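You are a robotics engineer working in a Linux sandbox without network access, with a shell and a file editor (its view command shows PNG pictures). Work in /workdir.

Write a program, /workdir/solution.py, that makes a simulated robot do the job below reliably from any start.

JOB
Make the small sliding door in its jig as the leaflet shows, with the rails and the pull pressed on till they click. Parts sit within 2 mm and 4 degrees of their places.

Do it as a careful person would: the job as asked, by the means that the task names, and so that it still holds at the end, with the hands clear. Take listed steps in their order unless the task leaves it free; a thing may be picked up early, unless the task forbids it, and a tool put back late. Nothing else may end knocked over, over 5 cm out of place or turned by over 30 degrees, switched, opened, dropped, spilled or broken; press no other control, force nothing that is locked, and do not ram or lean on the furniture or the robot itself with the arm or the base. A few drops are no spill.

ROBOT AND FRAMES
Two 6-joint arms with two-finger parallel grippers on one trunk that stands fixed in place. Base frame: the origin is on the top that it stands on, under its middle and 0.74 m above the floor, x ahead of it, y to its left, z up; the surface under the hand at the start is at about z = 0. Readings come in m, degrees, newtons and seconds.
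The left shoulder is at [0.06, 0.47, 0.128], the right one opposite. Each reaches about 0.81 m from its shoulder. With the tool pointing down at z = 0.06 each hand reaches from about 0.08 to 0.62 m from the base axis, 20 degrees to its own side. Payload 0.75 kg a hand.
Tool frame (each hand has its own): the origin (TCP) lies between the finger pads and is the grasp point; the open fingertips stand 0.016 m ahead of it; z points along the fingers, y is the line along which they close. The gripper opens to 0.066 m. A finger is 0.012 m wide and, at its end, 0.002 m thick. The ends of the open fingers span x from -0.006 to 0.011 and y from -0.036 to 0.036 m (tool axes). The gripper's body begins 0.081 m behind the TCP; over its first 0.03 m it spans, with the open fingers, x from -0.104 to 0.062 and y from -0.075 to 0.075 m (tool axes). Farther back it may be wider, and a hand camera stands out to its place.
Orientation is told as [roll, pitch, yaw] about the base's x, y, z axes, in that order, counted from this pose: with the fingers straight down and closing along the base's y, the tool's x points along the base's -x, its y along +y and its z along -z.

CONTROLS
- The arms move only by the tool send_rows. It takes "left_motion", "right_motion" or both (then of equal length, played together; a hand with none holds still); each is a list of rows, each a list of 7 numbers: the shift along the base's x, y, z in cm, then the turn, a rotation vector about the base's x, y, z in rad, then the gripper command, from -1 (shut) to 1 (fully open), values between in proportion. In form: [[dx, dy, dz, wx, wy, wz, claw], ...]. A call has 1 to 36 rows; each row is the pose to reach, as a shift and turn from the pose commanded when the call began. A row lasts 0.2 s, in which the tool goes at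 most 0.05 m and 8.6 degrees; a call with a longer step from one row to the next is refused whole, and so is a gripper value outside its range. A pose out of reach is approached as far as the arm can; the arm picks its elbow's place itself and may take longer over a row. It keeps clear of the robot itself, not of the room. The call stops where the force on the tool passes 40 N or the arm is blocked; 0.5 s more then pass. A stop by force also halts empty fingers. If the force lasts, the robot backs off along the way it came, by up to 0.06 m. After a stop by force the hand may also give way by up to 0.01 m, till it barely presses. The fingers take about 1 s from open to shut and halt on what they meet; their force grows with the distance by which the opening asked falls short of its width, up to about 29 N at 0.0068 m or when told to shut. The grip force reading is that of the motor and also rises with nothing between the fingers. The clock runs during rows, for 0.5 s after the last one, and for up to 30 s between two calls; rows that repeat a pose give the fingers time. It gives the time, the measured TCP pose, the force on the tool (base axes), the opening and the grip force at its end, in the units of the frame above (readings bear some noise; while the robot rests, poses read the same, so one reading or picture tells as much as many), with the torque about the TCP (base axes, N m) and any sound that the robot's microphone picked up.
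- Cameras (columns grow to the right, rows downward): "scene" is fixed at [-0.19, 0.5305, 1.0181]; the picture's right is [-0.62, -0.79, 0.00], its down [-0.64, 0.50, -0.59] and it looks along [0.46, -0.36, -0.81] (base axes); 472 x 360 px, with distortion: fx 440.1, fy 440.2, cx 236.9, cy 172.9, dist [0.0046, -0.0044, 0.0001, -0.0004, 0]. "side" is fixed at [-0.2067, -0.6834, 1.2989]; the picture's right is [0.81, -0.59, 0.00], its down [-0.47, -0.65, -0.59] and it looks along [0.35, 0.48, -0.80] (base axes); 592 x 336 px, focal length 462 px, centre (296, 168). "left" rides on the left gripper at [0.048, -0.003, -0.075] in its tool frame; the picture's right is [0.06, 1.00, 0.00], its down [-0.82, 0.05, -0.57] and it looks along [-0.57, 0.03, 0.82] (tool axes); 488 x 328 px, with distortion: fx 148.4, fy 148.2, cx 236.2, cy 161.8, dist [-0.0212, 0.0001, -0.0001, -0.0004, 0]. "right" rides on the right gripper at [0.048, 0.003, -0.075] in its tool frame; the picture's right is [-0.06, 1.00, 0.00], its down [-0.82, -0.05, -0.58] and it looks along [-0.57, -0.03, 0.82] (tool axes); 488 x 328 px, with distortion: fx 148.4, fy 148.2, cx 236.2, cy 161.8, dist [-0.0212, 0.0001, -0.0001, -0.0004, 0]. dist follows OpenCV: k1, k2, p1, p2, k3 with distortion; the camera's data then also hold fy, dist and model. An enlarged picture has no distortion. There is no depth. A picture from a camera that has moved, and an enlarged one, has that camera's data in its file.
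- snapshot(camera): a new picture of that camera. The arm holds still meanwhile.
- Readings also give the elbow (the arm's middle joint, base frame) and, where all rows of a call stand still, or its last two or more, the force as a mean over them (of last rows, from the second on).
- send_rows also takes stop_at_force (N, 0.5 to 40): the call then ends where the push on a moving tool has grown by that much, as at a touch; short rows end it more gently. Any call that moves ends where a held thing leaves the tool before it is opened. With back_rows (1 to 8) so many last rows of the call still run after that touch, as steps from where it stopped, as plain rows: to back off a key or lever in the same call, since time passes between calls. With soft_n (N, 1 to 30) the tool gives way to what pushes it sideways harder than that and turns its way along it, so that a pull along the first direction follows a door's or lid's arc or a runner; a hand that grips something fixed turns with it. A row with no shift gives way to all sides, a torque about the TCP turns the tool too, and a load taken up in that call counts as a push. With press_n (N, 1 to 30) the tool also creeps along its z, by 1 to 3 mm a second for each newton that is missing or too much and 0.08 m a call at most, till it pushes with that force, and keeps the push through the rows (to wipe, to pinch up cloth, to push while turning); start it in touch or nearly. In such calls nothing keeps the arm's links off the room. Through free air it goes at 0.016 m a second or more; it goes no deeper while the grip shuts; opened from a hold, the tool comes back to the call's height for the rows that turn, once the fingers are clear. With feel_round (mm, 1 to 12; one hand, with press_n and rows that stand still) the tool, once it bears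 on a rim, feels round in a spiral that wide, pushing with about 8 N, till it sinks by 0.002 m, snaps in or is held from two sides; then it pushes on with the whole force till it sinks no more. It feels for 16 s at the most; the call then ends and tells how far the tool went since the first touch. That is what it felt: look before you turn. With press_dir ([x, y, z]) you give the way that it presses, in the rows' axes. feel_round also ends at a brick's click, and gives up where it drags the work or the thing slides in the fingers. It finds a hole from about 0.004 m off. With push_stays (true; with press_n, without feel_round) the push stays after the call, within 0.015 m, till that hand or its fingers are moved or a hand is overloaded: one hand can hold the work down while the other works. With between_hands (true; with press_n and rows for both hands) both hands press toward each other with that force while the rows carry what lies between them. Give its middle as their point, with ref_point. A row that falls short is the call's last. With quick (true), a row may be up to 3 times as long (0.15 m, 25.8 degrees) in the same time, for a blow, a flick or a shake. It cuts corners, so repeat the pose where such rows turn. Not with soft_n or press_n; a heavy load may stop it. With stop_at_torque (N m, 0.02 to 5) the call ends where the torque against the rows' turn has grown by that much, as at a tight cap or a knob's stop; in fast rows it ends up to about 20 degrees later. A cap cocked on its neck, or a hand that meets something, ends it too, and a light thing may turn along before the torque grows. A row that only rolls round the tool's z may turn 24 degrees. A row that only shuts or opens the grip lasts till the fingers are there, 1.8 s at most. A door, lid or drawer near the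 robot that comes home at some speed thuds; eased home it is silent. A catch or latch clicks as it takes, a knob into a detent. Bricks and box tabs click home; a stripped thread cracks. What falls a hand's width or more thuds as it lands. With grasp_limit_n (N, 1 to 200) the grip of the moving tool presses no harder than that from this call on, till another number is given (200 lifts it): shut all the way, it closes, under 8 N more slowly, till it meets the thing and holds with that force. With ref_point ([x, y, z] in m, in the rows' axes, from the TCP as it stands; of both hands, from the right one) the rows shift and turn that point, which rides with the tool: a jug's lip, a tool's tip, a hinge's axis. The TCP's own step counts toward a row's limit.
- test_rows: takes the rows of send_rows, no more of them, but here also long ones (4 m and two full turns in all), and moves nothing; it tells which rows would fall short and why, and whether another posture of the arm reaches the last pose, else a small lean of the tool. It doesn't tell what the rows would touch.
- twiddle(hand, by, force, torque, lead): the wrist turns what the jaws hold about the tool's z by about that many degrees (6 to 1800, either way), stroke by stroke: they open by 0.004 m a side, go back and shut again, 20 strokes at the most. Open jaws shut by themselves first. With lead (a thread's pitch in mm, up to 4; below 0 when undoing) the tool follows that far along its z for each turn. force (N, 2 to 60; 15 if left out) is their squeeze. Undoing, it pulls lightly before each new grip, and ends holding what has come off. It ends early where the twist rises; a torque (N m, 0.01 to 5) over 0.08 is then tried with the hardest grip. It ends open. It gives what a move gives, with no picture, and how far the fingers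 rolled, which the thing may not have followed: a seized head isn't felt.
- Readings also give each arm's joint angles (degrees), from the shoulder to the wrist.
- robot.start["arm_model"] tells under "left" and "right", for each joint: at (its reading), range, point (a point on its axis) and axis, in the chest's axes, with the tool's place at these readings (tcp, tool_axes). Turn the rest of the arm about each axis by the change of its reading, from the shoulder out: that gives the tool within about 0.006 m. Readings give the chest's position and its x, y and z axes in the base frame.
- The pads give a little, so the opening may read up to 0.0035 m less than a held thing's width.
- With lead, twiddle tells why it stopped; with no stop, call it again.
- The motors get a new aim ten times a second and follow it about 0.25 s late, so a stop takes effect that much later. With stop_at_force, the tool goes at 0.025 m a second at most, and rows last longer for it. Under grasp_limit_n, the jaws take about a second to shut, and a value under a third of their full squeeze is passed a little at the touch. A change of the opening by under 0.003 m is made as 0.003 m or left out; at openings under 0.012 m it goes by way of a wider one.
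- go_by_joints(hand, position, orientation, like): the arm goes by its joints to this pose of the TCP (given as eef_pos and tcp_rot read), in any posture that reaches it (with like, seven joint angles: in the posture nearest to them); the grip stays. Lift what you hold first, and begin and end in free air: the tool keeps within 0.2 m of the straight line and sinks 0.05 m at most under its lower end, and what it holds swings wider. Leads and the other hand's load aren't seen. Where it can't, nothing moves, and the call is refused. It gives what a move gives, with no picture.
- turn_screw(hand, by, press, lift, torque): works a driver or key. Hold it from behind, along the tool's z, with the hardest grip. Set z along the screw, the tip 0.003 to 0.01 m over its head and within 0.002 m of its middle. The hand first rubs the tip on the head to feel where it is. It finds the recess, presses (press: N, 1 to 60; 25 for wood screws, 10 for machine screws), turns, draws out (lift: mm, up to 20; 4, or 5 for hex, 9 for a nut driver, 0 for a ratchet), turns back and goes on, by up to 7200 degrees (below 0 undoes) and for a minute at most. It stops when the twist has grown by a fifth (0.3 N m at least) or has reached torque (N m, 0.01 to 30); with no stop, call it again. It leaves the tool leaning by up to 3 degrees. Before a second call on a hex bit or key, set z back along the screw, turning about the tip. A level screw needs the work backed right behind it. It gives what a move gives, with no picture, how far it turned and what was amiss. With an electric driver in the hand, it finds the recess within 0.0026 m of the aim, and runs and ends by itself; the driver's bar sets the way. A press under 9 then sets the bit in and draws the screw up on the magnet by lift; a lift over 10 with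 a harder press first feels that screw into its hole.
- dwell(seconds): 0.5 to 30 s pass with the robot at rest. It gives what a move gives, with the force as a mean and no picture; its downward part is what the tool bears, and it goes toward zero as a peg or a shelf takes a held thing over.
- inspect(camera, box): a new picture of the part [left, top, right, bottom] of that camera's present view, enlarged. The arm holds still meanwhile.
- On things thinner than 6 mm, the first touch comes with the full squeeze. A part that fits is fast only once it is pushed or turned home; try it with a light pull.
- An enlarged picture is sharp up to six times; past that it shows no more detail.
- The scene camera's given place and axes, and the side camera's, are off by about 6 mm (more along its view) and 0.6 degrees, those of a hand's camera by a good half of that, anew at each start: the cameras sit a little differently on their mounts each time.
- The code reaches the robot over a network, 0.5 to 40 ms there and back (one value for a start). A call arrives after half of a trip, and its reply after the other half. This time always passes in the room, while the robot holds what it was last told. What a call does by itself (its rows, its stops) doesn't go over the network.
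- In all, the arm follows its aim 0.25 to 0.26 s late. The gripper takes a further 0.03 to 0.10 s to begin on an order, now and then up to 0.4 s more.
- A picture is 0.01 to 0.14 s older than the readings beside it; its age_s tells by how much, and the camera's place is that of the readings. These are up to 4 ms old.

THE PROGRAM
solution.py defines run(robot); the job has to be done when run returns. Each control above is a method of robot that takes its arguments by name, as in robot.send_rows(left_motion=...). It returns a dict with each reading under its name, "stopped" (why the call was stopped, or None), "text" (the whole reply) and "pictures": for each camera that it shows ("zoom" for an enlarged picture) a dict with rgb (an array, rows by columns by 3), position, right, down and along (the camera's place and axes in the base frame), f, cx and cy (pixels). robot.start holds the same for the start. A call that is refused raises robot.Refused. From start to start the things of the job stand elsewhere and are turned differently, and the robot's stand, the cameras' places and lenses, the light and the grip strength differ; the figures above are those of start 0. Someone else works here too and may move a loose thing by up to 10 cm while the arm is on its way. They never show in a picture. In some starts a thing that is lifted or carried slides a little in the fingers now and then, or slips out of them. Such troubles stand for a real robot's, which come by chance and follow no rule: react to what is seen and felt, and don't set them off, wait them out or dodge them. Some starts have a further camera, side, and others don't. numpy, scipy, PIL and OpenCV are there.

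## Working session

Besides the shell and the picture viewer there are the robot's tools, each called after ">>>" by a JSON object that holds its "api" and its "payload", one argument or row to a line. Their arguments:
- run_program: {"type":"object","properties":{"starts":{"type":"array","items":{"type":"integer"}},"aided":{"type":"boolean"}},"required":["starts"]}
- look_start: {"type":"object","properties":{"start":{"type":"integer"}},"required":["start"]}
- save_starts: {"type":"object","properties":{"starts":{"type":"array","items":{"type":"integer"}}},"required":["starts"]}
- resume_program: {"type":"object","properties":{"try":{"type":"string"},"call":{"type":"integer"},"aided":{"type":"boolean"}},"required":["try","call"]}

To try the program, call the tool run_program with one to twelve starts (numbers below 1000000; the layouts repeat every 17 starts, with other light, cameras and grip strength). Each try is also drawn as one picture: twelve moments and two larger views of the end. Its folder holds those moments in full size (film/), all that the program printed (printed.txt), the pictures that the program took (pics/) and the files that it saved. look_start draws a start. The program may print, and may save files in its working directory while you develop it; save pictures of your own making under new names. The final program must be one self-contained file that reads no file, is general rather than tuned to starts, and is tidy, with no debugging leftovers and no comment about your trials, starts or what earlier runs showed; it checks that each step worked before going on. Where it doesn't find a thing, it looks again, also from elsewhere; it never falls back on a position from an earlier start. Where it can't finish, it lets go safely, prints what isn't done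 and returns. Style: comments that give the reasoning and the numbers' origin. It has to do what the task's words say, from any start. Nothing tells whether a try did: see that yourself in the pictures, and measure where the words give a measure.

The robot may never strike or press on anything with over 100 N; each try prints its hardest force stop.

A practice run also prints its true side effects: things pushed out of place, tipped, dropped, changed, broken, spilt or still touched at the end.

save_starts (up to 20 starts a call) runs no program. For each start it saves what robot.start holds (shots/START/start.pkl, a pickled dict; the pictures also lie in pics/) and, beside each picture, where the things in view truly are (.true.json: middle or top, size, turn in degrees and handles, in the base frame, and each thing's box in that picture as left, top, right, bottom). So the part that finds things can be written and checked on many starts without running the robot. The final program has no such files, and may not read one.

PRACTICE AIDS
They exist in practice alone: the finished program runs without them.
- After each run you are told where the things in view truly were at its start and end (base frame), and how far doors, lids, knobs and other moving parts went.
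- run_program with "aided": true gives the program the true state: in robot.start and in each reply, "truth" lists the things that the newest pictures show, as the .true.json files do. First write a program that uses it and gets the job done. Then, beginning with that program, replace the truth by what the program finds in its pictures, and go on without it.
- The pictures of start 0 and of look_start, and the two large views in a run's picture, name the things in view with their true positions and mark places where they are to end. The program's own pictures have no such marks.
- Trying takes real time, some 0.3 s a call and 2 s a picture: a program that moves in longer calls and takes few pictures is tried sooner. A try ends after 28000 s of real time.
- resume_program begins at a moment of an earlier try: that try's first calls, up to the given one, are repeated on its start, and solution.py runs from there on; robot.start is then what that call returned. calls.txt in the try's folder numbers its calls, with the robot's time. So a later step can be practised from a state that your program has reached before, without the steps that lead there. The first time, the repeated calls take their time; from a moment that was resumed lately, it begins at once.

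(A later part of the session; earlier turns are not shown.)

```bash
cd /workdir; cat dev/p2_shapes.py
```

```text
# ---------------------------------------------------------------- the things of the job
# All sizes are in metres, measured on the parts. The door's frame lies on the table under the core's middle,
# x along the door toward the pull's hole. A part's frame lies in the middle of its underside, x along it.

JIG = np.array([0.166, 0.0878, 0.013])  # half length, half width, top
CORE = np.array([0.150, 0.0718, 0.018])
POCKET_GAP = 2 * MM  # the dark joint between the jig's top and the core
LOOSE = 0.4 * MM  # the play of the core in the jig and of a strip in the recess
RECESS_Z = 0.014
HOLE_X, HOLE_R = 0.0951, 0.0124
PEG_HEIGHT = 7 * MM
LEAFLET = np.array([0.195, 0.42, 0.265])  # depth, width and height of its easel, which tips over at a touch

# Colour mixes for Edge. Gloss turns black lacquer grey or even white, so "not black" is lighter or more colourful.
RED, GREEN = (1, 0, 0, 0, 0), (0, 1, 0, 0, 0)
NOT_BLACK = ((0, 0, 0, 1, -0.5), (0, 0, 0, 0.9, -1))
NOT_BRASS = ((1, -1.3, 0.9, 0, 0), (-0.25, 0, 1, 0, 0))
WOOD, NOT_WOOD = (1, 0, -1, 0, 0), (-0.3, 0, 1, 0, 0)


def circle():
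    angle = np.linspace(0, 2 * np.pi, 200)
    return np.c_[np.cos(angle), np.sin(angle), 0 * angle]


def sides(size):
    """Name, outward normal and points of the four upper edges of a block (half length, half width, top)."""
    for axis, name in enumerate(("end", "side")):
        for sign in (-1, 1):
            out, along = sign * np.eye(3)[axis], np.eye(3)[1 - axis] * size
            middle = (out + (0, 0, 1)) * size
            yield name, out, line(middle - along, middle + along)


class Rail:
    period = np.pi  # it fits either way round
    opening = 0.042
    tip_z = 2.5 * MM  # height of the fingertips over the underside in the grip
    rest_z = 0.0

    def __init__(self, name, length, travel):
        self.name, self.size, self.travel = name, np.array([length / 2, 0.010, 0.012]), travel

    def edges(self, eye):
        """The outline only: black faces can't be told from each other."""
        return [Edge(name, points - (0, 0, self.size[2] * ((eye - points[0]) @ out > 0)), out, NOT_BLACK, 0.1)
                for name, out, points in sides(self.size)]

    @staticmethod
    def likeness(r, g, b):
        return np.minimum((0.8 - np.maximum(r, g)) / 0.3, (0.7 - np.abs(b - r)) / 0.3)


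class Strip:
    period = 2 * np.pi
    opening = 0.066
    tip_z = -3 * MM
    rest_z = 0.016  # it waits on a block
    size = np.array([0.1345, 0.028, 0.004])
    travel = 0.004

    def __init__(self, name, hue, mix, notch_side):
        self.name, self.hue, self.mix, self.notch_side = name, hue, mix, notch_side

    def edges(self, eye):
        found = []
        for name, out, points in sides(self.size):
            pieces = [points]
            if out[1] == self.notch_side:
                pieces = [points[points[:, 0] < HOLE_X - 0.016], points[points[:, 0] > HOLE_X + 0.016]]
            found += [Edge(name, piece, -out, self.mix, 0.1) for piece in pieces]
        return found

    def lies_reversed(self, pictures, T):
        """Whether the strip, seen at T, has more of its colour at the notch than at the spot opposite."""
        notch = circle() * 0.005 * (1.4, 0.8, 0) + (HOLE_X, self.notch_side * 0.0225, self.size[2])
        hues = []
        for spot in carry(T, notch), carry(T, notch * (-1, -1, 1)):
            picture = max(pictures, key=lambda picture: picture.shows(spot).sum())
            colours = picture.colours(picture.project(spot))
            hues.append(np.percentile(colours @ self.hue / (colours.max(1) + 25), 75))
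        note('notch', hues=hues)  #DEV
        return hues[0] > hues[1]

    def likeness(self, r, g, b):
        return (self.hue[0] * r + self.hue[1] * g + self.hue[2] * b - 0.15) / 0.3


class Pull:
    name = "pull"
    period = 0  # round
    opening = 0.060
    tip_z = 7 * MM
    rest_z = 0.0
    size = np.array([0.020, 0.020, 0.0145])
    travel = boss = 0.011  # the length of the plug under the flange

    def edges(self, eye):
        out = circle()
        rim = out * self.size + (0, 0, self.boss)
        rim[np.sum((eye - rim) * out, 1) < 0, 2] += 1.8 * MM  # the far outline is where the flange's bevel begins
        return [Edge("side", rim[i:i + 50], out[i:i + 50], NOT_BRASS, 0.08) for i in range(0, 200, 50)]

    @staticmethod
    def likeness(r, g, b):
        return np.minimum((g - b) / (g + 0.15) / 0.35, (g / (r + 0.02) - 0.55) / 0.15)


BLUE_STRIP = Strip("blue strip", (-1, 0, 1), (-0.75, 0, 1, 0, 0), -1)
RED_STRIP = Strip("red strip", (1, -1, 0), (1, -1.25, 0, 0, 0), 1)
LONG_RAIL, SHORT_RAIL = Rail("long rail", 0.300, PEG_HEIGHT), Rail("short rail", 0.103, 0.012)
PULL = Pull()
KINDS = (BLUE_STRIP, RED_STRIP, LONG_RAIL, SHORT_RAIL, PULL)


def bulk(kind, T, margin, as_backdrop=False):
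    """The box round a part at pose T."""
    return T @ flat(0, 0, kind.size[2] / 2), kind.size * (1, 1, 0.5) + margin, as_backdrop


def corners(kind):
    return kind.size * [(-1, -1, 0), (-1, 1, 0), (1, -1, 0), (1, 1, 0)]


def door_edges(eye):
    """The edges of the jig and the bare core. The core's flanks are black, the jig's are shaded wood."""
    found = [Edge("hole", circle() * HOLE_R + (HOLE_X, 0, RECESS_Z), circle(), GREEN, 0.06)]
    for _, out, top in sides(JIG):
        if (eye - top[0]) @ out > 0:
            found += [Edge("jig", top, -out, RED, 0.08, LOOSE), Edge("jig", top * (1, 1, 0), out, NOT_WOOD, 0.1, LOOSE)]
        else:
            found.append(Edge("jig", top, -out, WOOD, 0.08, LOOSE))
    for _, out, top in sides(CORE):
        found.append(Edge("core", top, -out, GREEN, 0.06))
        if (eye - top[0]) @ out > 0:
            found.append(Edge("core", top + out * POCKET_GAP - (0, 0, CORE[2] - JIG[2]), out, RED, 0.15, LOOSE))
    return found


# ---------------------------------------------------------------- finding things on the table

class TableMap:
    """The table from above, pieced together from pictures; colours are relative to the table's own."""

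    CELL = 3 * MM
    LOW, HIGH = np.array([-0.06, -0.63]), np.array([0.66, 0.63])  # the table top

    def __init__(self, views):
        x, y = (np.arange(low, high, self.CELL) for low, high in zip(self.LOW, self.HIGH))
        self.points = np.stack(np.meshgrid(x, y, [RECESS_Z]), -1)[:, :, 0].astype(np.float32)
        self.taken, total, weights = [], 0.0, 1e-9
        for picture, camera in views:
            seen = carry(inv(camera), self.points)
            shown, colours = picture.shows(seen), picture.colours(picture.project(seen))
            weight = shown / np.sum(seen ** 2, -1) ** 2  # near views are sharper and less slanted
            colours = np.log(np.maximum(colours, 10))  # so that gloss in one view doesn't outweigh the others
            total, weights = total + weight[..., None] * (colours - np.median(colours[shown], 0)), weights + weight
        self.colours = np.exp(np.moveaxis(total, -1, 0) / weights)

    def parts(self, kind, fitted):
        """Poses, best first, of rectangles that look like this kind of part all along and unlike it all round."""
        def score(bands, a, b):
            around = 1.5 * np.maximum(*bands(3, 2 * b + 6, a + 4, 1)) + np.maximum(*bands(1.6 * a, 3, b + 3.5, 0))
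            return np.minimum(*bands(0.9 * a, 1.6 * b, a / 2, 1)) - 0.7 * around

        image = np.clip(kind.likeness(*self.colours), 0, 1)
        for other, T in fitted:
            if type(other) is type(kind):
                image[np.all(np.abs(carry(inv(T), self.points)) < other.size + 0.008, -1)] = 0
        return self.search(image, kind.size, score, 0.25)

    def jigs(self):
        """Glare can make the core as light as the table, but the jig's frame stays more orange than either."""
        def score(bands, a, b):
            frame = [*bands(5, 2 * b, a - 2, 1), *bands(2 * a, 5, b - 2, 0)]
            return np.mean(frame, 0) + np.min(frame, 0)

        red, _, blue = self.colours
        orange = np.clip(1 - blue / (red + 0.01), -0.2, 0.3) * (red > 0.7)
        return self.search(np.clip((orange - cv2.blur(orange, (21, 21))) / 0.06, -0.3, 1), JIG, score, 0.2)

    def leaflet(self):
        """The pose of the leaflet's lower edge, x pointing behind it: there the table gives way to colder paper."""
        def score(bands, a, b):
            return np.abs(np.subtract(*bands(2 * a, 7, 4, 0)))

        red, _, blue = self.colours
        paper = np.clip((blue / (red + 0.01) - 1.08) / 0.12, 0, 1)
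        paper *= np.clip((self.HIGH[0] - self.points[..., 0]) / 0.1, 0, 1)  # the map's border is no such edge
        self.paper = paper  #DEV
        found = self.search(paper, np.array([LEAFLET[1] / 2, 0.02]), score, 0.25)[:1]
        return [flat(*T[:3, 3], wrap(yaw_of(T) + np.pi / 2, np.pi)) for _, T in found]

    def search(self, image, size, score, least):
        """The peaks of a score over place and yaw; bands() gives it the means of a pair of opposite patches."""
        def bands(length, width, offset, axis):
            mean = cv2.blur(turned, (int(length) | 1, int(width) | 1))
            return np.roll(mean, round(offset), axis), np.roll(mean, -round(offset), axis)

        a, b = size[:2] / self.CELL
        shape, span = image.shape[::-1], int(np.hypot(*image.shape))
        best, best_yaw = np.zeros(image.shape), np.zeros(image.shape)
        for yaw in np.linspace(0, np.pi, int(min(60, 2 * a)), endpoint=False):
            turn = cv2.getRotationMatrix2D((shape[0] / 2, shape[1] / 2), yaw / DEG, 1)
            turn[:, 2] += (span - np.array(shape)) / 2
            turned = cv2.warpAffine(image.astype(np.float32), turn, (span, span))
            scores = cv2.warpAffine(score(bands, a, b), turn, shape, flags=cv2.WARP_INVERSE_MAP)
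            best_yaw[scores > best] = yaw
            best = np.maximum(best, scores)
        found = []
        while best.max() > least and len(found) < 5:
            row, col = np.unravel_index(best.argmax(), best.shape)
            yaw = best_yaw[row, col]
            found.append((best[row, col], flat(*(self.LOW + self.CELL * np.array([col, row])), 0, yaw)))
            covered = cv2.boxPoints(((float(col), float(row)), (3 * a, 3 * b), float(yaw / DEG)))
            cv2.fillPoly(best, [covered.astype(np.int32)], 0)
        return found
```

```bash
cd /workdir; cat dev/p3_belief.py
```

```text
# ---------------------------------------------------------------- what is believed about the arms and the things

class Belief:
    """A Kalman filter over named blocks of six numbers."""

    def __init__(self):
        self.mean, self.cov = {}, np.zeros((0, 0))

    def span(self, name):
        first = 6 * list(self.mean).index(name)
        return slice(first, first + 6)

    def renew(self, name, cov, keep=0.0):
        """Forgets a block, all but the share `keep`, and gives it the spread cov instead."""
        if name not in self.mean:
            self.mean[name], self.cov = np.zeros(6), np.pad(self.cov, (0, 6))
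        span = self.span(name)
        self.mean[name] = self.mean[name] * keep
        self.cov[span] *= keep
        self.cov[:, span] *= keep
        self.loosen(name, (1 - keep ** 2) * cov)

    def loosen(self, name, cov):
        self.cov[self.span(name), self.span(name)] += cov

    def slopes(self, function, names):
        """How the pose function(mean) moves, in its own frame, with each number."""
        back, out = inv(function(self.mean)), np.zeros((6, len(self.cov)))
        for name in names:
            moved = np.array([back @ function({**self.mean, name: self.mean[name] + 1e-6 * d}) for d in np.eye(6)])
            out[:, self.span(name)] = moved[:, (0, 1, 2, 2, 0, 1), (3, 3, 3, 1, 2, 0)].T * 1e6
        return out

    def predict(self, function, names):
        slopes = self.slopes(function, names)
        return function(self.mean), slopes @ self.cov @ slopes.T + spread(0.01, 0.01)

    def update(self, function, names, fit):
        """Takes in a fit of the pose function(mean); repeated, because the first corrections are degrees large."""
        before = now = np.concatenate(list(self.mean.values()))
        basis, slope = np.linalg.qr(fit.slope)
        for _ in range(3):
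            rows = slope @ self.slopes(function, names)
            miss = basis.T @ fit.miss - slope @ to_vec(inv(fit.T) @ function(self.mean)) + rows @ (now - before)
            gain = self.cov @ rows.T @ np.linalg.inv(rows @ self.cov @ rows.T + np.eye(6))
            now = before + gain @ miss
            self.mean = dict(zip(self.mean, now.reshape(-1, 6)))
        rest = np.eye(len(now)) - gain @ rows
        self.cov = rest @ self.cov @ rest.T + gain @ gain.T


class Chain:
    """One arm's kinematics from robot.start["arm_model"]; its third entry is no joint."""

    JOINTS = [0, 1, 3, 4, 5, 6]

    def __init__(self, model, chest):
        self.axes, self.points, at = (np.array(model[key])[self.JOINTS] for key in ("axis", "point", "at"))
        self.at, self.chest = at * DEG, pose(chest)
        self.tool = pose(model["tcp"], Rotation.from_matrix(np.transpose(model["tool_axes"])).as_rotvec())
        self.shoulder = self.points[1] + chest
        self.sign = np.sign(self.shoulder[1])  # the right arm is the left one's mirror image

    def links(self, angles):
        links = [self.chest]
        for axis, point, angle in zip(self.axes, self.points, angles - self.at):
            turn = pose(turn=axis * angle)
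            turn[:3, 3] = point - turn[:3, :3] @ point
            links.append(links[-1] @ turn)
        return np.array(links[1:])

    def forward(self, angles):
        return self.links(angles)[-1] @ self.tool

    def swing(self, angles, turns):
        """The motion, in the base frame, that these turns of the joints give the hand."""
        return self.forward(angles + turns) @ inv(self.forward(angles))

    def jacobian(self, angles):
        links = self.links(angles)
        axes = np.einsum("jab,jb->ja", links[:, :3, :3], self.axes)
        points = np.einsum("jab,jb->ja", links[:, :3, :3], self.points) + links[:, :3, 3]
        return np.c_[np.cross(axes, (links[-1] @ self.tool)[:3, 3] - points), axes].T

    def bearing(self, T):
        return np.arctan2(*(carry(T, WRIST) - self.shoulder)[1::-1])

    def roll(self, T):
        """About the last joint's angle for a tool that points down."""
        return wrap(heading_of(T) - self.bearing(T))

    def stretch(self, T):
        return np.linalg.norm(carry(T, WRIST) - self.shoulder)

    def inverse(self, goal):
        angles = np.array([-self.sign * self.bearing(goal), 0, 90 * DEG, 0, 90 * DEG, self.sign * self.roll(goal)])
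        for _ in range(12):
            J = self.jacobian(angles)
            step = np.linalg.solve(J.T @ J + 1e-4 * np.eye(6), J.T @ gap(goal, self.forward(angles)))
            angles = angles + step / max(1, 2 * np.abs(step).max())
        return angles


# The hand in its tool frame. A hand's heading is the way that its camera looks, the tool's -x.
DOWN = np.diag([-1.0, 1, -1, 1])  # the tool pointing down with heading 0
WRIST = np.array([0, 0, -0.2])
TIP = np.array([2.7, 0, 16]) * MM  # between the fingertips
# Corners of a finger, y counted from its pad: tip front, tip back, tip outside, up the outside, up the back.
FINGER = np.array([[7.67, 0, 16.2], [-2.17, -0.1, 16], [7.68, 1.93, 16.18], [17.03, 22.03, -30.23],
                   [-26.73, 6.76, -51.71]]) * MM
FULL_OPENING = 0.066
# Balls (x, y, z, radius) that cover the fingers, the gripper's body and the camera.
HAND_BALLS = np.array([[0, -30, -40, 30], [0, 30, -40, 30], [0, -55, -95, 30], [0, 55, -95, 30], [-80, 0, -100, 30],
                       [35, 0, -90, 30]]) * MM


def heading_of(T):
    return np.arctan2(-T[0, 1], T[1, 1])


def hand_pose(tip, heading, lean=0.0):
    """The tool with its fingertips at a point; a lean above 0 swings the hand over toward its heading."""
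    return flat(*tip, heading) @ pose(turn=(0, lean, 0)) @ DOWN @ pose(-TIP)


def finger_edges(opening):
    front, back, outside, up_outside, up_back = FINGER
    lines = [(front, back, (0, -1, 0)), (outside, 0.2 * outside + 0.8 * up_outside, (0, 1, 1)),
             (back, 0.2 * back + 0.8 * up_back, (0, -1, 0))]
    return [Edge("finger", (line(a, b) + (0, opening / 2, 0)) * mirror, np.multiply(side, mirror), NOT_BLACK[0], 0.2)
            for mirror in ((1, 1, 1), (1, -1, 1)) for a, b, side in lines]


def blank_fingers(picture, mount, opening):
    outline = np.r_[FINGER[[3, 2, 0, 1, 4]], [[-0.03, 0.007, -0.085], [0.02, 0.06, -0.075], [0.017, 0.15, -0.03]]]
    for mirror in ((1, 1, 1), (1, -1, 1)):
        uv = picture.project(carry(inv(mount), (outline + (0, opening / 2, 0)) * mirror)).round().astype(np.int32)
        cv2.fillPoly(picture.blind, [uv], 1)
        cv2.polylines(picture.blind, [uv], True, 1, int(3 + 0.025 * picture.f[0]))


class Posture:
    """An arm's readings at one moment, and where its tool and camera then truly were."""

    def __init__(self, side, chain, reply):
        self.side, self.chain = side, chain
        turn = Rotation.from_euler("xyz", reply[side + "_tcp_rot"], degrees=True).as_rotvec()
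        self.read = pose(reply[side + "_eef_pos"], turn) @ DOWN
        self.angles = np.array(reply[side + "_joint angles"])[Chain.JOINTS] * DEG
        self.opening, self.force = reply[side + "_width"], np.array(reply[side + "_wrist_force"])
        self.rounding = inv(chain.forward(self.angles)) @ self.read
        jacobian = chain.jacobian(self.angles)
        self.levers = jacobian[2]  # a joint sags in proportion to the weight's lever on it
        self.push = np.r_[self.force, reply[side + "_moment"]] @ jacobian[:, 1] / self.levers[1]

    def tool(self, mean):
        angles = self.angles + mean[self.side, "joints"] + mean[self.side, "sag"] * self.levers
        true = self.chain.forward(angles) @ self.rounding
        return from_vec(mean[self.side, "stand"]) @ true @ from_vec(mean[self.side, "play"])

    def camera(self, mean):
        return self.tool(mean) @ self.chain.mount @ from_vec(mean[self.side, "mount"])
```

```bash
cd /workdir; cat dev/p4_arm.py
```

```text
# ---------------------------------------------------------------- moving an arm

FULL_STRETCH = 0.597  # from shoulder to wrist; the straight arm gives 0.606
TRAVEL_Z = 0.08  # of the TCP: a held part then clears the finished door by 3 cm, less what the arm hangs low
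TOUCH = 8  # N of downward push; the joints' friction alone reads as up to 5
PLAY = spread(0.7, 0.2)  # the part of the tool's error that changes from posture to posture


class Trouble(Exception):
    """A step didn't go as planned."""


class Obstacles:
    """What stands taller than the parts: the robot's mast and bases, the leaflet, and the walls round the table."""

    def __init__(self):
        self.bases, self.leaflets = [], []

    def room(self, tools, balls):
        """For each tool pose, the least gap to the balls (x, y, z, radius) that ride with the tool."""
        points = np.array([carry(T, balls[:, :3]) for T in tools])
        x, y, z = np.moveaxis(points, -1, 0)
        gaps = [np.hypot(x, y) - np.where(z < 0.08, 0.05, 0.03), 0.73 - x, 0.73 - np.abs(y)]
        gaps += [np.hypot(x - base[0], y - base[1]) - 0.085 for base in self.bases]
        for T in self.leaflets:
            x, y, z = np.moveaxis(carry(inv(T), points), -1, 0)
            before_face = z * np.sin(25 * DEG) - x * np.cos(25 * DEG)  # it leans back by more than that
            gaps.append(np.max([before_face, np.abs(y) - LEAFLET[1] / 2, z - LEAFLET[2]], 0))
        return np.min(np.min(gaps, 0) - balls[:, 3], -1)


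class Arm:
    """One arm. Goals are true poses; `aim` is the commanded pose, in the terms of the readings."""

    def __init__(self, robot, side, belief, obstacles):
        self.robot, self.side, self.belief, self.obstacles = robot, side, belief, obstacles
        self.chain = Chain(robot.start["arm_model"][side], robot.start["chest position"])
        obstacles.bases.append(self.chain.shoulder)
        self.load = None
        self.now = Posture(side, self.chain, robot.start)
        self.chain.mount = inv(self.now.read) @ Picture(robot.start["pictures"][side]).given
        self.aim, self.claw, self.clicks, self.parked = self.now.read, 1.0, 0, False
        # The readings are some degrees off. Constant offsets of the joints, most at the wrist, explain nearly all.
        about_shoulder = adjoint(pose(self.chain.shoulder))
        doubts = {"joints": np.diag((np.array([0.8, 1, 1, 2.5, 2, 3]) * DEG) ** 2), "sag": np.eye(6) * (1.5 * DEG) ** 2,
                  "stand": about_shoulder @ spread(2.5, 0.3) @ about_shoulder.T, "play": PLAY,
                  "mount": spread([2.5, 2.5, 5], 0.35)}
        self.names = [(side, name) for name in doubts]
        for name, cov in zip(self.names, doubts.values()):
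            belief.renew(name, cov)

    @property
    def tool(self):
        return self.now.tool(self.belief.mean)

    @property
    def camera(self):
        return self.now.camera(self.belief.mean)

    def rows(self, path):
        return {self.side + "_motion": [[*map(float, gap(T, self.aim) * (100, 100, 100, 1, 1, 1)), self.claw] for T in path]}

    def call(self, control, **arguments):
        try:
            reply = getattr(self.robot, control)(**arguments)
        except self.robot.Refused as refusal:
            raise Trouble(f"the robot refused {control}: {refusal}")
        self.clicks += any(sound in str(reply.get("heard")) for sound in ("snap", "click"))
        return reply

    def send(self, path, **options):
        """Plays a list of aims; tells whether the call ran to its end."""
        reply = self.call("send_rows", **self.rows(path), **options)
        before, self.now = self.now, Posture(self.side, self.chain, reply)
        # After a stop, a row out of reach or a search by feel, the robot counts on from where the tool is.
        self.aim = self.now.read if reply["stopped"] or options or "out of reach" in reply["text"] else path[-1]
        self.parked = False
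        travel = np.linalg.norm(self.now.angles - before.angles)
        self.belief.renew((self.side, "play"), PLAY, keep=np.exp(-travel / (60 * DEG)))
        if self.load and self.now.opening < self.load.kind.size[1]:
            name, self.load = self.load.kind.name, None
            raise Trouble(f"the {name} slipped out of the fingers")
        return not reply["stopped"]

    def grip(self, opening):
        self.claw = float(2 * opening / FULL_OPENING - 1)
        self.send([self.aim] * 3)

    def reachable(self, goal):
        """The goal, drawn in toward the shoulder as far as need be."""
        arm = carry(goal, WRIST) - self.chain.shoulder
        share = np.sqrt(FULL_STRETCH ** 2 - arm[2] ** 2) / np.linalg.norm(arm[:2])
        return shifted(goal, arm * (1, 1, 0) * min(0, share - 1))

    def aim_for(self, goal):
        """The reading at which the tool would truly be at the goal."""
        mean = self.belief.mean
        goal = inv(from_vec(mean[self.side, "stand"])) @ self.reachable(goal)
        angles = self.chain.inverse(goal)
        errors = mean[self.side, "joints"] + mean[self.side, "sag"] * self.chain.jacobian(angles)[2]
        return self.chain.swing(angles, -errors) @ goal

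    def way(self, start, end, step, turn_step):
        """Aims along a straight line, turning the way round that the last joint allows."""
        turn = sum(sign * (self.chain.bearing(T) + self.chain.roll(T)) for sign, T in ((1, end), (-1, start)))
        shift, tilt = np.split(gap(shifted(end, 0, (0, 0, -turn)), start), 2)
        count = int(max(np.linalg.norm(shift) / step, (abs(turn) + np.linalg.norm(tilt)) / turn_step)) + 1
        shares = np.r_[np.arange(0.5, count) / count, 1]
        return [shifted(shifted(start, s * shift, s * tilt), 0, (0, 0, s * turn)) for s in shares]

    def allows(self, goal):
        """Whether the robot would let the tool come down to this goal."""
        end = self.aim_for(goal)
        path = self.way(self.aim, self.aim_for(raised(goal, 0.06)), 1.0, 60 * DEG) + [end]
        reply = self.call("test_rows", **self.rows(path))
        note('test', n=len(path), reply=str(reply)[:400])  #DEV
        return f"row {len(path)}:" not in reply["text"]

    def move(self, goal, step=0.03):
        """Goes straight to a goal in free air and comes to rest."""
        path = self.way(self.aim, self.aim_for(goal), step, 7 * DEG)
        for first in range(0, len(path), 24):
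            piece = path[first:first + 24]
            if not self.send(piece + piece[-1:]):
                raise Trouble(f"the {self.side} arm was stopped on its way")
        # The aim is only reckoned, so it is drawn toward the reading; that keeps errors from adding up.
        self.aim = shifted(self.aim, *np.split(0.25 * gap(self.now.read, self.aim), 2))

    def rise(self, height=TRAVEL_Z):
        if self.tool[2, 3] < height - 0.02:
            self.move(raised(self.tool, height - self.tool[2, 3]), step=0.015)

    def risk(self, route):
        """Grows steeply as the hand or its load comes within 5 cm of something along a route, a little with length."""
        balls = HAND_BALLS
        if self.load:
            outline = np.concatenate([corners(self.load.kind) * (share, 1, 1) for share in (1 / 3, 1)])
            balls = np.r_[balls, np.c_[carry(self.load.held, outline), np.zeros(8)]]
        tools = [T for start, end in zip(route, route[1:]) for T in self.way(start, end, 0.03, 10 * DEG)]
        return np.sum((np.maximum(0.05 - self.obstacles.room(tools, balls), 0) / 0.02) ** 4) + 0.03 * len(tools)

    def travel(self, goal):
        """Up, across and down to the goal; across by way of the free middle of the table if that is safer."""
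        self.rise()
        start, end = self.tool, self.reachable(raised(goal, max(0, TRAVEL_Z - goal[2, 3])))
        routes = [[start, end]]
        if self.risk(routes[0]) > 1:
            for x, y in itertools.product((0.22, 0.29, 0.36), (0.05, 0.15, 0.25, 0.35, 0.45)):
                via = np.array([x, y * self.chain.sign, max(start[2, 3], end[2, 3])])
                unturned, turned = (shifted(T, via - T[:3, 3]) for T in (start, end))
                routes += [[start, *middle, end] for middle in ([unturned], [turned], [unturned, turned])]
        route = min(routes, key=self.risk)
        if len(routes) > 1: note('route', straight=self.risk(routes[0]), best=self.risk(route), via=[T[:3, 3] * 1000 for T in route])  #DEV
        for T in route[1:]:
            self.move(T)
        if goal[2, 3] < TRAVEL_Z:
            self.move(goal, step=0.01)

    def park(self):
        if not self.parked:
            self.travel(hand_pose((0.30, self.chain.shoulder[1], 0.25), 0))
            self.parked = True

    def nudge(self, step, point=np.eye(4), rows=1):
        """Shifts and turns the aim about a frame that rides with the tool."""
        step = np.asarray(step, float)
        return self.send([shifted(self.aim @ point, *np.split(step * (i + 1) / rows, 2)) @ inv(point)
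                          for i in range(rows)])

    def steer(self, goal, point=np.eye(4), within=2 * MM):
        """Eases a frame that rides with the tool down to its goal; tells whether it got there without a touch.

        The joints stick until the aim is some millimetres ahead, so each step adds a share of what is missing.
        """
        limit = np.repeat([3 * MM, DEG], 3)
        for steps in range(50):
            miss = gap(goal, self.tool @ point)
            aside = np.linalg.norm(miss * (1, 1, 0, 0.1, 0.1, 0.1))
            note('steer', miss=miss * U, push=self.now.push, lag=gap(self.now.read, self.aim) * U)  #DEV
            if aside < within * max(1, steps / 15) and miss[2] > -0.6 * MM:
                return True
            step = np.clip(miss * (0.7, 0.7, 0.5, 0.4, 0.4, 0.6), -limit, limit)
            if self.now.push > TOUCH or not self.nudge(step, point):
                break
        return False

    def over(self, goal, height):
        """The pose from which the shoulder alone swings a frame down by this height to its goal."""
        arm = goal[:3, 3] - self.chain.shoulder
        turn = np.cross(arm, (0, 0, height)) / np.sum(arm[:2] ** 2)
        return shifted(goal, np.cross(turn, arm), turn)

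    def bend(self, turns):
        return self.send([self.chain.swing(self.now.angles, turns) @ self.aim])

    def align(self, goal, point, lever, within):
        """Turns the wrist's joints till the shoulder alone would land the frame on its goal; gives the steps taken."""
        lag = gap(self.now.read, self.aim)[:2]
        for steps in range(30):
            J = self.chain.jacobian(self.now.angles + self.belief.mean[self.side, "joints"])[:, [1, 3, 4, 5]]
            J[:3] += np.cross(J[3:].T, self.tool[:3, :3] @ point[:3, 3]).T
            turns = np.linalg.solve(J[[0, 1, 2, 5]], gap(goal, self.tool @ point)[[0, 1, 2, 5]])[1:]
            moves = J[:, 1:].T * turns[:, None] * (1, 1, 0, 0, 0, lever)
            note('align', aside=moves.sum(0)[[0, 1, 5]] * 1000, turns=turns / DEG * 10, miss=gap(goal, self.tool @ point) * U)  #DEV
            if np.linalg.norm(moves.sum(0)) < within * (1 + steps / 15):
                break
            if np.linalg.norm(gap(self.now.read, self.aim)[:2] - lag) > 0.01:
                raise Trouble(f"the {self.side} hand is caught on something")
            turns *= np.linalg.norm(moves, axis=1) > within / 2
            self.bend(np.r_[0, 0, 0, np.clip(0.7 * turns, -0.5 * DEG, 0.5 * DEG)])
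        return steps

    def sink(self, height, point, force=TOUCH):
        """Lowers a frame by the shoulder alone to a height, or till it pushes with that force or something clicks."""
        clicks = self.clicks
        for _ in range(60):
            left = (self.tool @ point)[2, 3] - height
            note('sink', left=left * 1000, at=to_vec(self.tool @ point) * U, F=self.now.force, push=self.now.push, clicks=self.clicks)  #DEV
            if left < 0.5 * MM or self.clicks > clicks or self.now.push > force:
                return
            if not self.dip(np.clip(left, MM, 2 * MM)):
                return

    def ease(self):
        """Takes the push off, so that the hand doesn't jump when it lets go."""
        for _ in range(20):
            if self.now.push > 4:
                self.dip(-2 * MM)

    def drag(self, shift):
        """Draws the tool along what it touches, pushing with 5 to 10 N."""
        start, length = self.tool[:3, 3], np.linalg.norm(shift)
        for _ in range(5 + int(length / (1.5 * MM))):
            note('drag', went=(self.tool[:3, 3] - start) * 1000, want=shift * 1000, push=self.now.push)  #DEV
            if (self.tool[:3, 3] - start) @ shift > length ** 2:
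                return
            lift = np.clip(self.now.push - 7.5, -3, 3) * 0.5 * MM
            self.nudge([*shift[:2] / length * 1.5 * MM, lift, 0, 0, 0])

    def dip(self, depth):
        return self.bend(np.eye(6)[1] * depth / -self.now.levers[1])

    def picture(self, box=None):
        if box is None:
            picture = Picture(self.call("snapshot", camera=self.side)["pictures"][self.side])
        else:
            picture = Picture(self.call("inspect", camera=self.side, box=box)["pictures"]["zoom"])
        blank_fingers(picture, inv(self.tool) @ self.camera, self.now.opening)
        return picture

    def pictures(self):
        """The band behind and before the fingers at twice the size, and the whole view."""
        return [self.picture(box) for box in ([114, 0, 358, 164], [114, 150, 358, 314], None)]

    def find_fingers(self):
        """Learns how the camera sits on the hand."""
        def seen(mean):
            return inv(self.now.camera(mean)) @ self.now.tool(mean)

        picture = self.picture([110, 100, 370, 275])
        picture.blind[:] = 0
        fit = Fit([picture], lambda eye: (finger_edges(self.now.opening), {}), *self.belief.predict(seen, self.names))
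        if fit.share() > 0.6:
            self.belief.update(seen, self.names, fit)
```

```bash
cd /workdir; head -c 29000 dev/p5_job.py
```

```text
# ---------------------------------------------------------------- the job

STEPS = [(BLUE_STRIP, [flat(0, 0.0282, RECESS_Z)]),
         (RED_STRIP, [flat(0, -0.0282, RECESS_Z)]),
         (LONG_RAIL, [flat(0, y, CORE[2]) for y in (-0.0618, 0.0618)]),
         (SHORT_RAIL, [flat(x, 0, CORE[2], np.pi / 2) for x in (-0.140, 0.140)]),
         (PULL, [flat(HOLE_X, 0, CORE[2] - PULL.boss)])]
OVERVIEWS = [(0.25, 0.08, 0.30, 0, 0), (0.30, 0.15, 0.28, 90, 0), (0.32, 0.50, 0.30, 90, 0), (0.24, 0.30, 0.27, 0, 18),
             (0.30, 0.30, 0.30, 0, -20)]

Plan = namedtuple("Plan", "cost arm grip goal direct")


class Part:
    def __init__(self, belief, kind, T, cov):
        self.belief, self.kind = belief, kind
        self.rest(T, cov)

    def rest(self, T, cov, holder=None):
        self.anchor, self.holder = T, holder
        self.belief.renew("part", self.about_grip(cov))

    def about_grip(self, cov):
        """A held part turns about the fingertips, a lying one about its middle."""
        lever = adjoint(pose(carry(inv(self.anchor), TIP))) if self.holder else np.eye(6)
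        return lever @ cov @ lever.T

    def where(self, mean):
        T = self.anchor @ from_vec(mean["part"])
        return self.holder.now.tool(mean) @ T if self.holder else T

    @property
    def pose(self):
        return self.where(self.belief.mean)

    @property
    def held(self):
        return self.anchor @ from_vec(self.belief.mean["part"])


class Job:
    def __init__(self, robot):
        self.belief, self.obstacles = Belief(), Obstacles()
        self.arms = [Arm(robot, side, self.belief, self.obstacles) for side in ("right", "left")]
        self.anchor, self.table, self.fitted = None, None, []
        self.setbacks, self.origin, self.variety = 0, None, np.random.default_rng(0)

    def door_at(self, mean):
        return self.anchor @ from_vec(mean["door"])

    @property
    def door(self):
        return self.door_at(self.belief.mean)

    def use(self, arm):
        for other in self.arms:
            if other is not arm:
                other.park()

    # ---- seeing

    def see(self, arm, pictures, where, model, share, surprise):
        def seen(mean):
            return inv(arm.now.camera(mean)) @ where(mean)

        def fitted():
            expected, cov = self.belief.predict(seen, names)
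            return Fit(pictures, model, expected, 2 * cov)

        names = arm.names + [name for name in ("door", "part") if name in self.belief.mean]
        fit, before = fitted(), self.belief.cov.copy()
        first = fit.share()  #DEV
        if fit.share() < 0.88:
            self.belief.loosen(*surprise)
            other = fitted()
            if other.share() > max(share, fit.share() + 0.1):
                fit = other
            else:
                self.belief.cov = before
        note('fit', fit=fit, what=where.__name__, good=fit.share() >= share and first == fit.share(), share=(first, fit.share()), d=to_vec(inv(seen(self.belief.mean)) @ fit.T) * U)  #DEV
        if fit.share() < share:
            return None
        self.belief.update(seen, names, fit)
        return fit

    def see_door(self, arm, pictures, part=None):
        def model(eye):
            edges, boxes = door_edges(eye), {}
            for number, (kind, place) in enumerate(self.fitted):
                boxes[str(number)] = bulk(kind, place, MM)
                for edge in kind.edges(carry(inv(place), eye)):
                    edge = edge.moved(place, str(number), 0.2 * MM if isinstance(kind, Rail) else LOOSE)
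                    middle = edge.points.mean(0)
                    if middle[2] > CORE[2] + MM or np.all(np.abs(middle[:2]) < CORE[:2] - MM):
                        edges.append(edge)
            if part:
                boxes["part"] = bulk(part.kind, inv(self.door) @ part.pose, 1.5 * MM)
            return edges, boxes

        return self.see(arm, pictures, self.door_at, model, 0.45, ((arm.side, "play"), spread(3, 1)))

    def see_part(self, arm, pictures, part):
        def model(eye):
            rails = [bulk(kind, inv(part.pose) @ self.door @ place, MM, isinstance(part.kind, Rail))
                     for kind, place in self.fitted if isinstance(kind, Rail)]
            return part.kind.edges(eye), dict(enumerate(rails))

        surprise = spread([5, 0.5, 4], [2, 7, 0.5]) if part.holder else spread([8, 8, 1], [2, 1, 3])
        return self.see(arm, pictures, part.where, model, 0.55, ("part", part.about_grip(surprise)))

    def find_door(self, arm, picture):
        for _, T in TableMap([(picture, arm.camera)]).jigs()[:2]:
            fits = [Fit([picture], lambda eye: (door_edges(eye), {}), inv(arm.camera) @ T @ flat(0, 0, 0, turn),
                        spread([6, 6, 12], 3)) for turn in (0, np.pi)]
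            fit = max(fits, key=lambda fit: fit.share("hole"))
            if fit.share() > 0.45 and fit.hit.sum() > 50 and fit.share("hole") > 0.5:
                T = arm.camera @ fit.T
                self.anchor = flat(*T[:2, 3], 0, yaw_of(T))
                self.belief.renew("door", spread([50, 50, 0], [0, 0, 10]))
                self.belief.update(lambda mean: inv(arm.now.camera(mean)) @ self.door_at(mean), arm.names + ["door"], fit)
                return

    def survey(self):
        views = []
        for arm in self.arms:
            self.use(arm)
            for number, (x, y, z, heading, lean) in enumerate(OVERVIEWS):
                arm.travel(hand_pose((x, y * arm.chain.sign, z), -heading * DEG * arm.chain.sign, lean * DEG))
                if number in (0, 3) and self.table is None:
                    arm.find_fingers()
                picture = arm.picture()
                if self.anchor is None:
                    self.find_door(arm, picture)
                else:
                    self.see_door(arm, [picture])
                views.append((picture, arm.now))
        if self.anchor is None:
            raise Trouble("the jig wasn't found")
        self.table = TableMap([(picture, posture.camera(self.belief.mean)) for picture, posture in views])
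        self.obstacles.leaflets = self.table.leaflet() or self.obstacles.leaflets
        note('leaflet', at=[to_vec(T) * U for T in self.obstacles.leaflets], door=to_vec(self.door) * U); keep_map(self.table)  #DEV

    def view(self, arm, part, heading, aside=0.0):
        """Looks at a lying part from above the end that is behind the hand."""
        self.use(arm)
        best = max(0.01, part.kind.size[0] - 0.06)
        poses = [(abs(back - best) / 0.05 + up / 0.05, flat(*part.pose[:3, 3], heading) @ hand_pose((-back, aside, 0.085 + up), 0))
                 for back in best + np.array([0, -0.04, -0.08, 0.04]) for up in (0, 0.04)]
        arm.travel(min(poses, key=lambda p: p[0] + self.strain(arm, arm.reachable(p[1]), FULL_STRETCH))[1])
        pictures = arm.pictures()
        if np.all(np.abs((inv(self.door) @ part.pose)[:2, 3]) < JIG[:2] + 0.03):
            self.see_door(arm, pictures, part)
        fit = self.see_part(arm, pictures, part)
        if not fit or (part.kind.period and fit.share("end") < 0.3):
            raise Trouble(f"the {part.kind.name} isn't where it was seen")
        return pictures, fit.T

    def locate(self, kind, places):
        found = self.table.parts(kind, [(other, self.door @ place) for other, place in self.fitted])
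        note('seen', kind=kind.name, at=[np.r_[score * 100, to_vec(T)[[0, 1, 5]] * U[[0, 1, 5]]] for score, T in found])  #DEV
        found = [raised(T, kind.rest_z) for _, T in found if self.obstacles.room([T], np.zeros((1, 4)))[0] > 0]
        found = [T for T in found if not any(np.linalg.norm((T - gone)[:2, 3]) < 0.02 for gone in self.table.taken)]
        found[:len(places)] = sorted(found[:len(places)], key=lambda T: self.plans(kind, T, places)[0].cost)
        doubt = spread([10, 8, 12], [6, 6, 4]) if self.setbacks else spread([10, 8, 0.3], [0.2, 0.2, 4])
        for T in found:
            plan = self.plans(kind, T, places)[0]
            if plan.cost > 60:
                continue
            part = Part(self.belief, kind, T, doubt)
            try:
                heading = heading_of(T @ plan.grip)
                pictures, seen = self.view(plan.arm, part, heading)
                if isinstance(kind, Strip) and kind.lies_reversed(pictures, seen):
                    part.rest(part.pose @ flat(0, 0, 0, np.pi), doubt)
                    self.see_part(plan.arm, pictures, part)
                if self.setbacks:
                    self.review(plan.arm, part, heading)
            except Trouble:
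                continue
            self.table.taken.append(T)
            return part
        raise Trouble(f"no {kind.name} was found within reach")

    def review(self, arm, part, heading):
        """Two looks from either side also tell how high and how level a part lies."""
        for aside in (-0.035, 0.035):
            self.view(arm, part, heading, aside)
        note('lies', kind=part.kind.name, at=to_vec(inv(self.door) @ part.pose) * U)  #DEV

    def sight(self, arm, part, door=True):
        pictures = arm.pictures()
        self.belief.loosen("part", part.about_grip(spread([0.2, 0.05, 0.2], [0.2, 0.3, 0.05])))
        if not self.see_part(arm, pictures, part):
            raise Trouble(f"the {part.kind.name} isn't in the fingers as it should be")
        if door and not self.see_door(arm, pictures, part):
            raise Trouble("the door can't be made out")

    # ---- planning

    def strain(self, arm, tool, stretch):
        over = [(arm.chain.stretch(tool) - stretch) / 0.02, (abs(arm.chain.roll(tool)) - 140 * DEG) / (20 * DEG),
                (0.025 - self.obstacles.room([tool], HAND_BALLS)[0]) / 0.02]
        return 3 * np.sum(np.maximum(over, 0) ** 3)

    def plans(self, kind, T, places):
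        """The ways to bring a part at pose T onto the door, cheapest first."""
        turns = np.arange(0, 2 * np.pi, kind.period or np.pi / 4)
        headings = np.arange(0, 2 * np.pi, np.pi if kind.period else np.pi / 4)
        best_back = 0.05 if kind is LONG_RAIL else 0
        backs = best_back + np.array([0, -15, 15, -30, 30]) * MM if kind.period else [0]
        between = flat(np.clip(inv(self.door)[0, 3], -0.06, 0.045), 0, CORE[2])
        plans = []
        for arm, heading, back, lean in itertools.product(self.arms, headings, backs, np.array([0, -15, 15, -30, 30]) * DEG):
            grip = flat(0, 0, 0, heading) @ hand_pose((-back, 0, kind.tip_z + 0.005 * abs(lean)), 0, lean)
            cost = self.strain(arm, T @ grip, 0.575) + abs(back - best_back) / 0.03 + abs(lean) / (20 * DEG)
            cost += self.variety.uniform(0, max(0, self.setbacks - 1))
            goals = [(place, True) for place in places if lean == 0 or isinstance(kind, Strip)]
            goals += [] if isinstance(kind, Strip) else [(between, False)]
            for (place, direct), turn in itertools.product(goals, turns if cost < 60 else [0]):
                goal = place @ flat(0, 0, 0, turn)
                tool = self.door @ goal @ grip
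                swing = abs(arm.chain.roll(tool) - arm.chain.roll(T @ grip)) + abs(arm.chain.roll(tool))
                more = self.strain(arm, tool, 0.563) if direct else self.strain(arm, tool, 0.575) + 4
                plans.append(Plan(cost + more + 0.1 * swing, arm, grip, goal, direct))
        return sorted(plans, key=lambda plan: plan.cost)

    # ---- doing

    def pick(self, part, arm, grip):
        kind = part.kind
        self.view(arm, part, heading_of(part.pose @ grip))
        arm.travel(raised(part.pose @ grip, 0.04))
        if not self.see_part(arm, arm.pictures(), part):
            raise Trouble(f"the {kind.name} has moved")
        arm.grip(kind.opening)
        if not arm.steer(raised(part.pose @ grip, 0.016), within=1.5 * MM):
            raise Trouble(f"the hand can't get over the {kind.name}")
        arm.steer(part.pose @ grip, within=4 * MM)
        held = inv(arm.tool) @ part.pose
        along, _, up, _, pitch, _ = to_vec(grip @ held)
        if kind.tip_z - up > kind.size[2] - MM:
            raise Trouble(f"the fingers can't get down beside the {kind.name}")
        arm.ease()
        arm.grip(0)
        note('gripped', w=arm.now.opening, miss=to_vec(grip @ held) * U)  #DEV
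        if not -5 * MM < arm.now.opening - 2 * kind.size[1] < 2 * MM:
            raise Trouble(f"the fingers missed the {kind.name}")
        held = inv(grip) @ pose((along, 0, up), (0, pitch, 0)) if kind.period else shifted(held, (0, -held[1, 3], 0))
        part.rest(held, spread([1, 1, 1], [1, 1, 0.5]), arm)
        arm.load, self.origin = part, part.pose
        self.see_part(arm, arm.pictures(), part)
        note('held', d=to_vec(grip @ part.held) * U)  #DEV
        arm.rise()
        self.sight(arm, part, door=False)
        note('held', d=to_vec(grip @ part.held) * U)  #DEV

    def off(self, part, goal):
        return to_vec(inv(self.door @ goal) @ part.pose)

    def lower(self, part, arm, touch):
        arm.travel(self.door @ raised(touch, 0.04) @ inv(part.held))
        self.sight(arm, part)
        for _ in range(5):
            if np.linalg.norm(self.off(part, touch) * (1, 1, 0.3, 0.1, 0.1, 0.1)) > 0.007:
                if not arm.steer(arm.over(self.door @ touch, 0.012), part.held):
                    raise Trouble(f"the {part.kind.name} can't be brought over its place")
                arm.sink(touch[2, 3] + 0.006, part.held)
            elif not arm.align(self.door @ touch, part.held, part.kind.size[0] * bool(part.kind.period), 0.5 * MM):
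                break
            self.sight(arm, part)
        note('hover', d=self.off(part, touch) * U)  #DEV
        arm.sink(touch[2, 3], part.held)
        note('touch', d=self.off(part, touch) * U, push=arm.now.push)  #DEV

    def put(self, part, plan):
        kind, arm, clicks = part.kind, plan.arm, plan.arm.clicks
        touch = raised(plan.goal, kind.travel * plan.direct)
        if isinstance(kind, Strip):
            touch = shifted(touch, (0, -0.6 * MM * kind.notch_side, 2 * MM - min(0, carry(inv(part.held), TIP)[2])))
        self.lower(part, arm, touch)
        if isinstance(kind, Strip):
            arm.align(self.door @ raised(touch, self.off(part, touch)[2]), part.held, kind.size[0], 0.6 * MM)
        elif plan.direct:
            self.insert(part, arm, plan.goal)
        note('down', d=self.off(part, plan.goal) * U, push=arm.now.push, clicks=arm.clicks)  #DEV
        part.rest(self.door @ raised(plan.goal, MM), spread(2, [3, 1.5, 1]))
        self.release(arm)
        return arm.clicks > clicks

    def insert(self, part, arm, goal):
        clicks = arm.clicks
        depth = goal[2, 3] + (0.005 if part.kind is PULL else -0.01)
        arm.sink(depth, part.held, 12)
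        note('light', d=self.off(part, goal) * U, push=arm.now.push, clicks=arm.clicks)  #DEV
        if arm.clicks == clicks and self.off(part, goal)[2] > (0.008 if part.kind is PULL else 0.0035):
            arm.ease()
            arm.send([arm.aim] * 3, press_n=12, feel_round=5, press_dir=[0, 0, -1])
            note('felt', d=self.off(part, goal) * U, push=arm.now.push, clicks=arm.clicks)  #DEV
        if arm.clicks == clicks and part.kind is not PULL:
            arm.sink(depth, part.held, 22)
        if arm.clicks == clicks:
            self.sight(arm, part)
            if self.off(part, goal)[2] > (0.009 if part.kind is PULL else 0.0045):
                raise Trouble(f"the {part.kind.name} won't go down into its place")

    def release(self, arm):
        arm.load = None
        arm.ease()
        arm.grip(min(FULL_OPENING, arm.now.opening + 0.014))
        arm.rise()
        arm.grip(FULL_OPENING)
        self.belief.loosen("door", spread([0.5, 0.5, 0], [0, 0, 0.15]))

    def touch(self, point, yaw):
        """Sets shut fingertips on a point of the door, with the arm that does it most easily."""
        tips = pose(TIP)
        options = [(arm, inv(self.door) @ hand_pose(carry(self.door, point), yaw_of(self.door) + yaw + turn))
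                   for arm in self.arms for turn in (0, np.pi)]
        arm, tool = min(options, key=lambda o: self.strain(o[0], self.door @ o[1], 0.54)
                        + 0.1 * abs(o[0].chain.roll(self.door @ o[1])) + 0.5 * o[0].parked)
        self.use(arm)
        arm.travel(self.door @ raised(tool, 0.04))
        if not self.see_door(arm, [arm.picture()]):
            raise Trouble("the door can't be made out")
        arm.grip(0)
        if not arm.steer(arm.over(self.door @ tool @ tips, 0.012), tips):
            raise Trouble("the fingertips can't get over the door")
        arm.align(self.door @ tool @ tips, tips, 0, MM)
        arm.sink(point[2] - 0.01, tips)
        return arm

    def press(self, part, goal):
        clicks = sum(arm.clicks for arm in self.arms)
        arm = self.touch(carry(goal, (0, 0, part.kind.size[2] + 0.002)), yaw_of(goal) * bool(part.kind.period))
        if sum(arm.clicks for arm in self.arms) == clicks:
            arm.sink(0, pose(TIP), 34)
        note('pressed', at=carry(inv(self.door @ goal) @ arm.tool, TIP) * 1000, push=arm.now.push)  #DEV
        self.withdraw(arm)
        if sum(arm.clicks for arm in self.arms) == clicks:
            raise Trouble(f"the {part.kind.name} didn't click")

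    def withdraw(self, arm):
        arm.ease()
        arm.dip(-0.015)
        arm.rise()
        self.release(arm)

    def settle(self, part, place):
        """Slides a strip with the fingertips till it lies flat in the recess, along its own wall."""
        kind, outward = part.kind, -part.kind.notch_side
        for _ in range(6):
            off = carry(inv(self.door @ place) @ part.pose, corners(kind)) - corners(kind)
            note('settle', off=off * 1000)  #DEV
            ends = off.reshape(2, 2, 3).mean(1)
            if off[:, 2].max() < 2 * MM and np.abs(ends[:, :2]).max() < 1.3 * MM and min(ends[:, 1] * outward) > -0.4 * MM:
                return
            ways = (0, 0.5 * MM * outward) - ends[:, :2]
            worse = np.abs(ways[:, 1]).argmax()
            x, way = (0.16 * worse - 0.08, ways[worse]) if np.ptp(ways[:, 1]) > 2 * MM else (0, ways.mean(0))
            arm = self.touch(carry(place, (x, 0, kind.size[2] + 0.002)), 0)
            arm.drag(self.door[:3, :2] @ way * (1 + 1.5 * MM / np.linalg.norm(way)))
            heading = heading_of(arm.tool)
            self.withdraw(arm)
            part.rest(part.pose, spread([3, 3, 2], [3, 1.5, 1]))
            self.review(arm, part, heading)
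        raise Trouble(f"the {kind.name} won't lie flat in the recess")

    def nearly_at(self, part, places):
        for place in places:
            off = inv(self.door @ place) @ part.pose
            turn = wrap(yaw_of(off), part.kind.period) if part.kind.period else 0
            if np.linalg.norm(off[:2, 3]) + abs(turn) * part.kind.size[0] < (0.008 if isinstance(part.kind, Strip) else 0.002):
                return place
        return None

    def install(self, kind, places):
        part = self.locate(kind, places)
        for _ in range(4):
            place = self.nearly_at(part, places)
            if place is not None:
                (self.settle if isinstance(kind, Strip) else self.press)(part, place)
                return inv(self.door) @ part.pose if isinstance(kind, Strip) else place
            plans = (plan for plan in self.plans(kind, part.pose, places)[:60] if plan.cost < 60)
            plan = next((plan for plan in plans if plan.arm.allows(part.pose @ plan.grip)), None)
            if plan is None:
                raise Trouble(f"the {kind.name} lies out of reach")
            note('plan', kind=kind.name, cost=plan.cost, arm=plan.arm.side, at=to_vec(part.pose) * U, grip=to_vec(plan.grip @ DOWN) * U, goal=to_vec(plan.goal)[[0, 1, 5]] * U[[0, 1, 5]], direct=plan.direct)  #DEV
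            self.pick(part, plan.arm, plan.grip)
            if self.put(part, plan):
                return plan.goal
            self.review(plan.arm, part, heading_of(plan.arm.tool))
        raise Trouble(f"the {kind.name} doesn't stay where it is put")

    def let_go(self):
        for arm in self.arms:
            arm.ease()
            if arm.load:
                try:
                    arm.travel(raised(self.origin, 0.025) @ inv(arm.load.held))
                    arm.steer(self.origin, arm.load.held, 4 * MM)
                except Trouble:
                    if arm.load:
                        arm.sink(0, pose(TIP))
            if not arm.parked:
                self.release(arm)

    def assemble(self, kind, places):
        for self.setbacks in range(8):
            try:
                if self.setbacks or self.table is None:
                    self.survey()
                place = self.install(kind, places)
            except Trouble as trouble:
                print(f"{kind.name}: {trouble}")
                note('TROUBLE', why=trouble)  #DEV
                self.let_go()
            else:
                note('DONE', kind=kind.name)  #DEV
                self.fitted.append((kind, place))
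                return [other for other in places if np.linalg.norm((other - place)[:2, 3]) > 0.01]
        raise Trouble(f"giving up on the {kind.name}")


def run(robot):
    job = Job(robot)
    try:
        for kind, places in STEPS:
            while places:
                places = job.assemble(kind, places)
    except Trouble as trouble:
        print(trouble)
    for arm in job.arms:
        arm.park()
```

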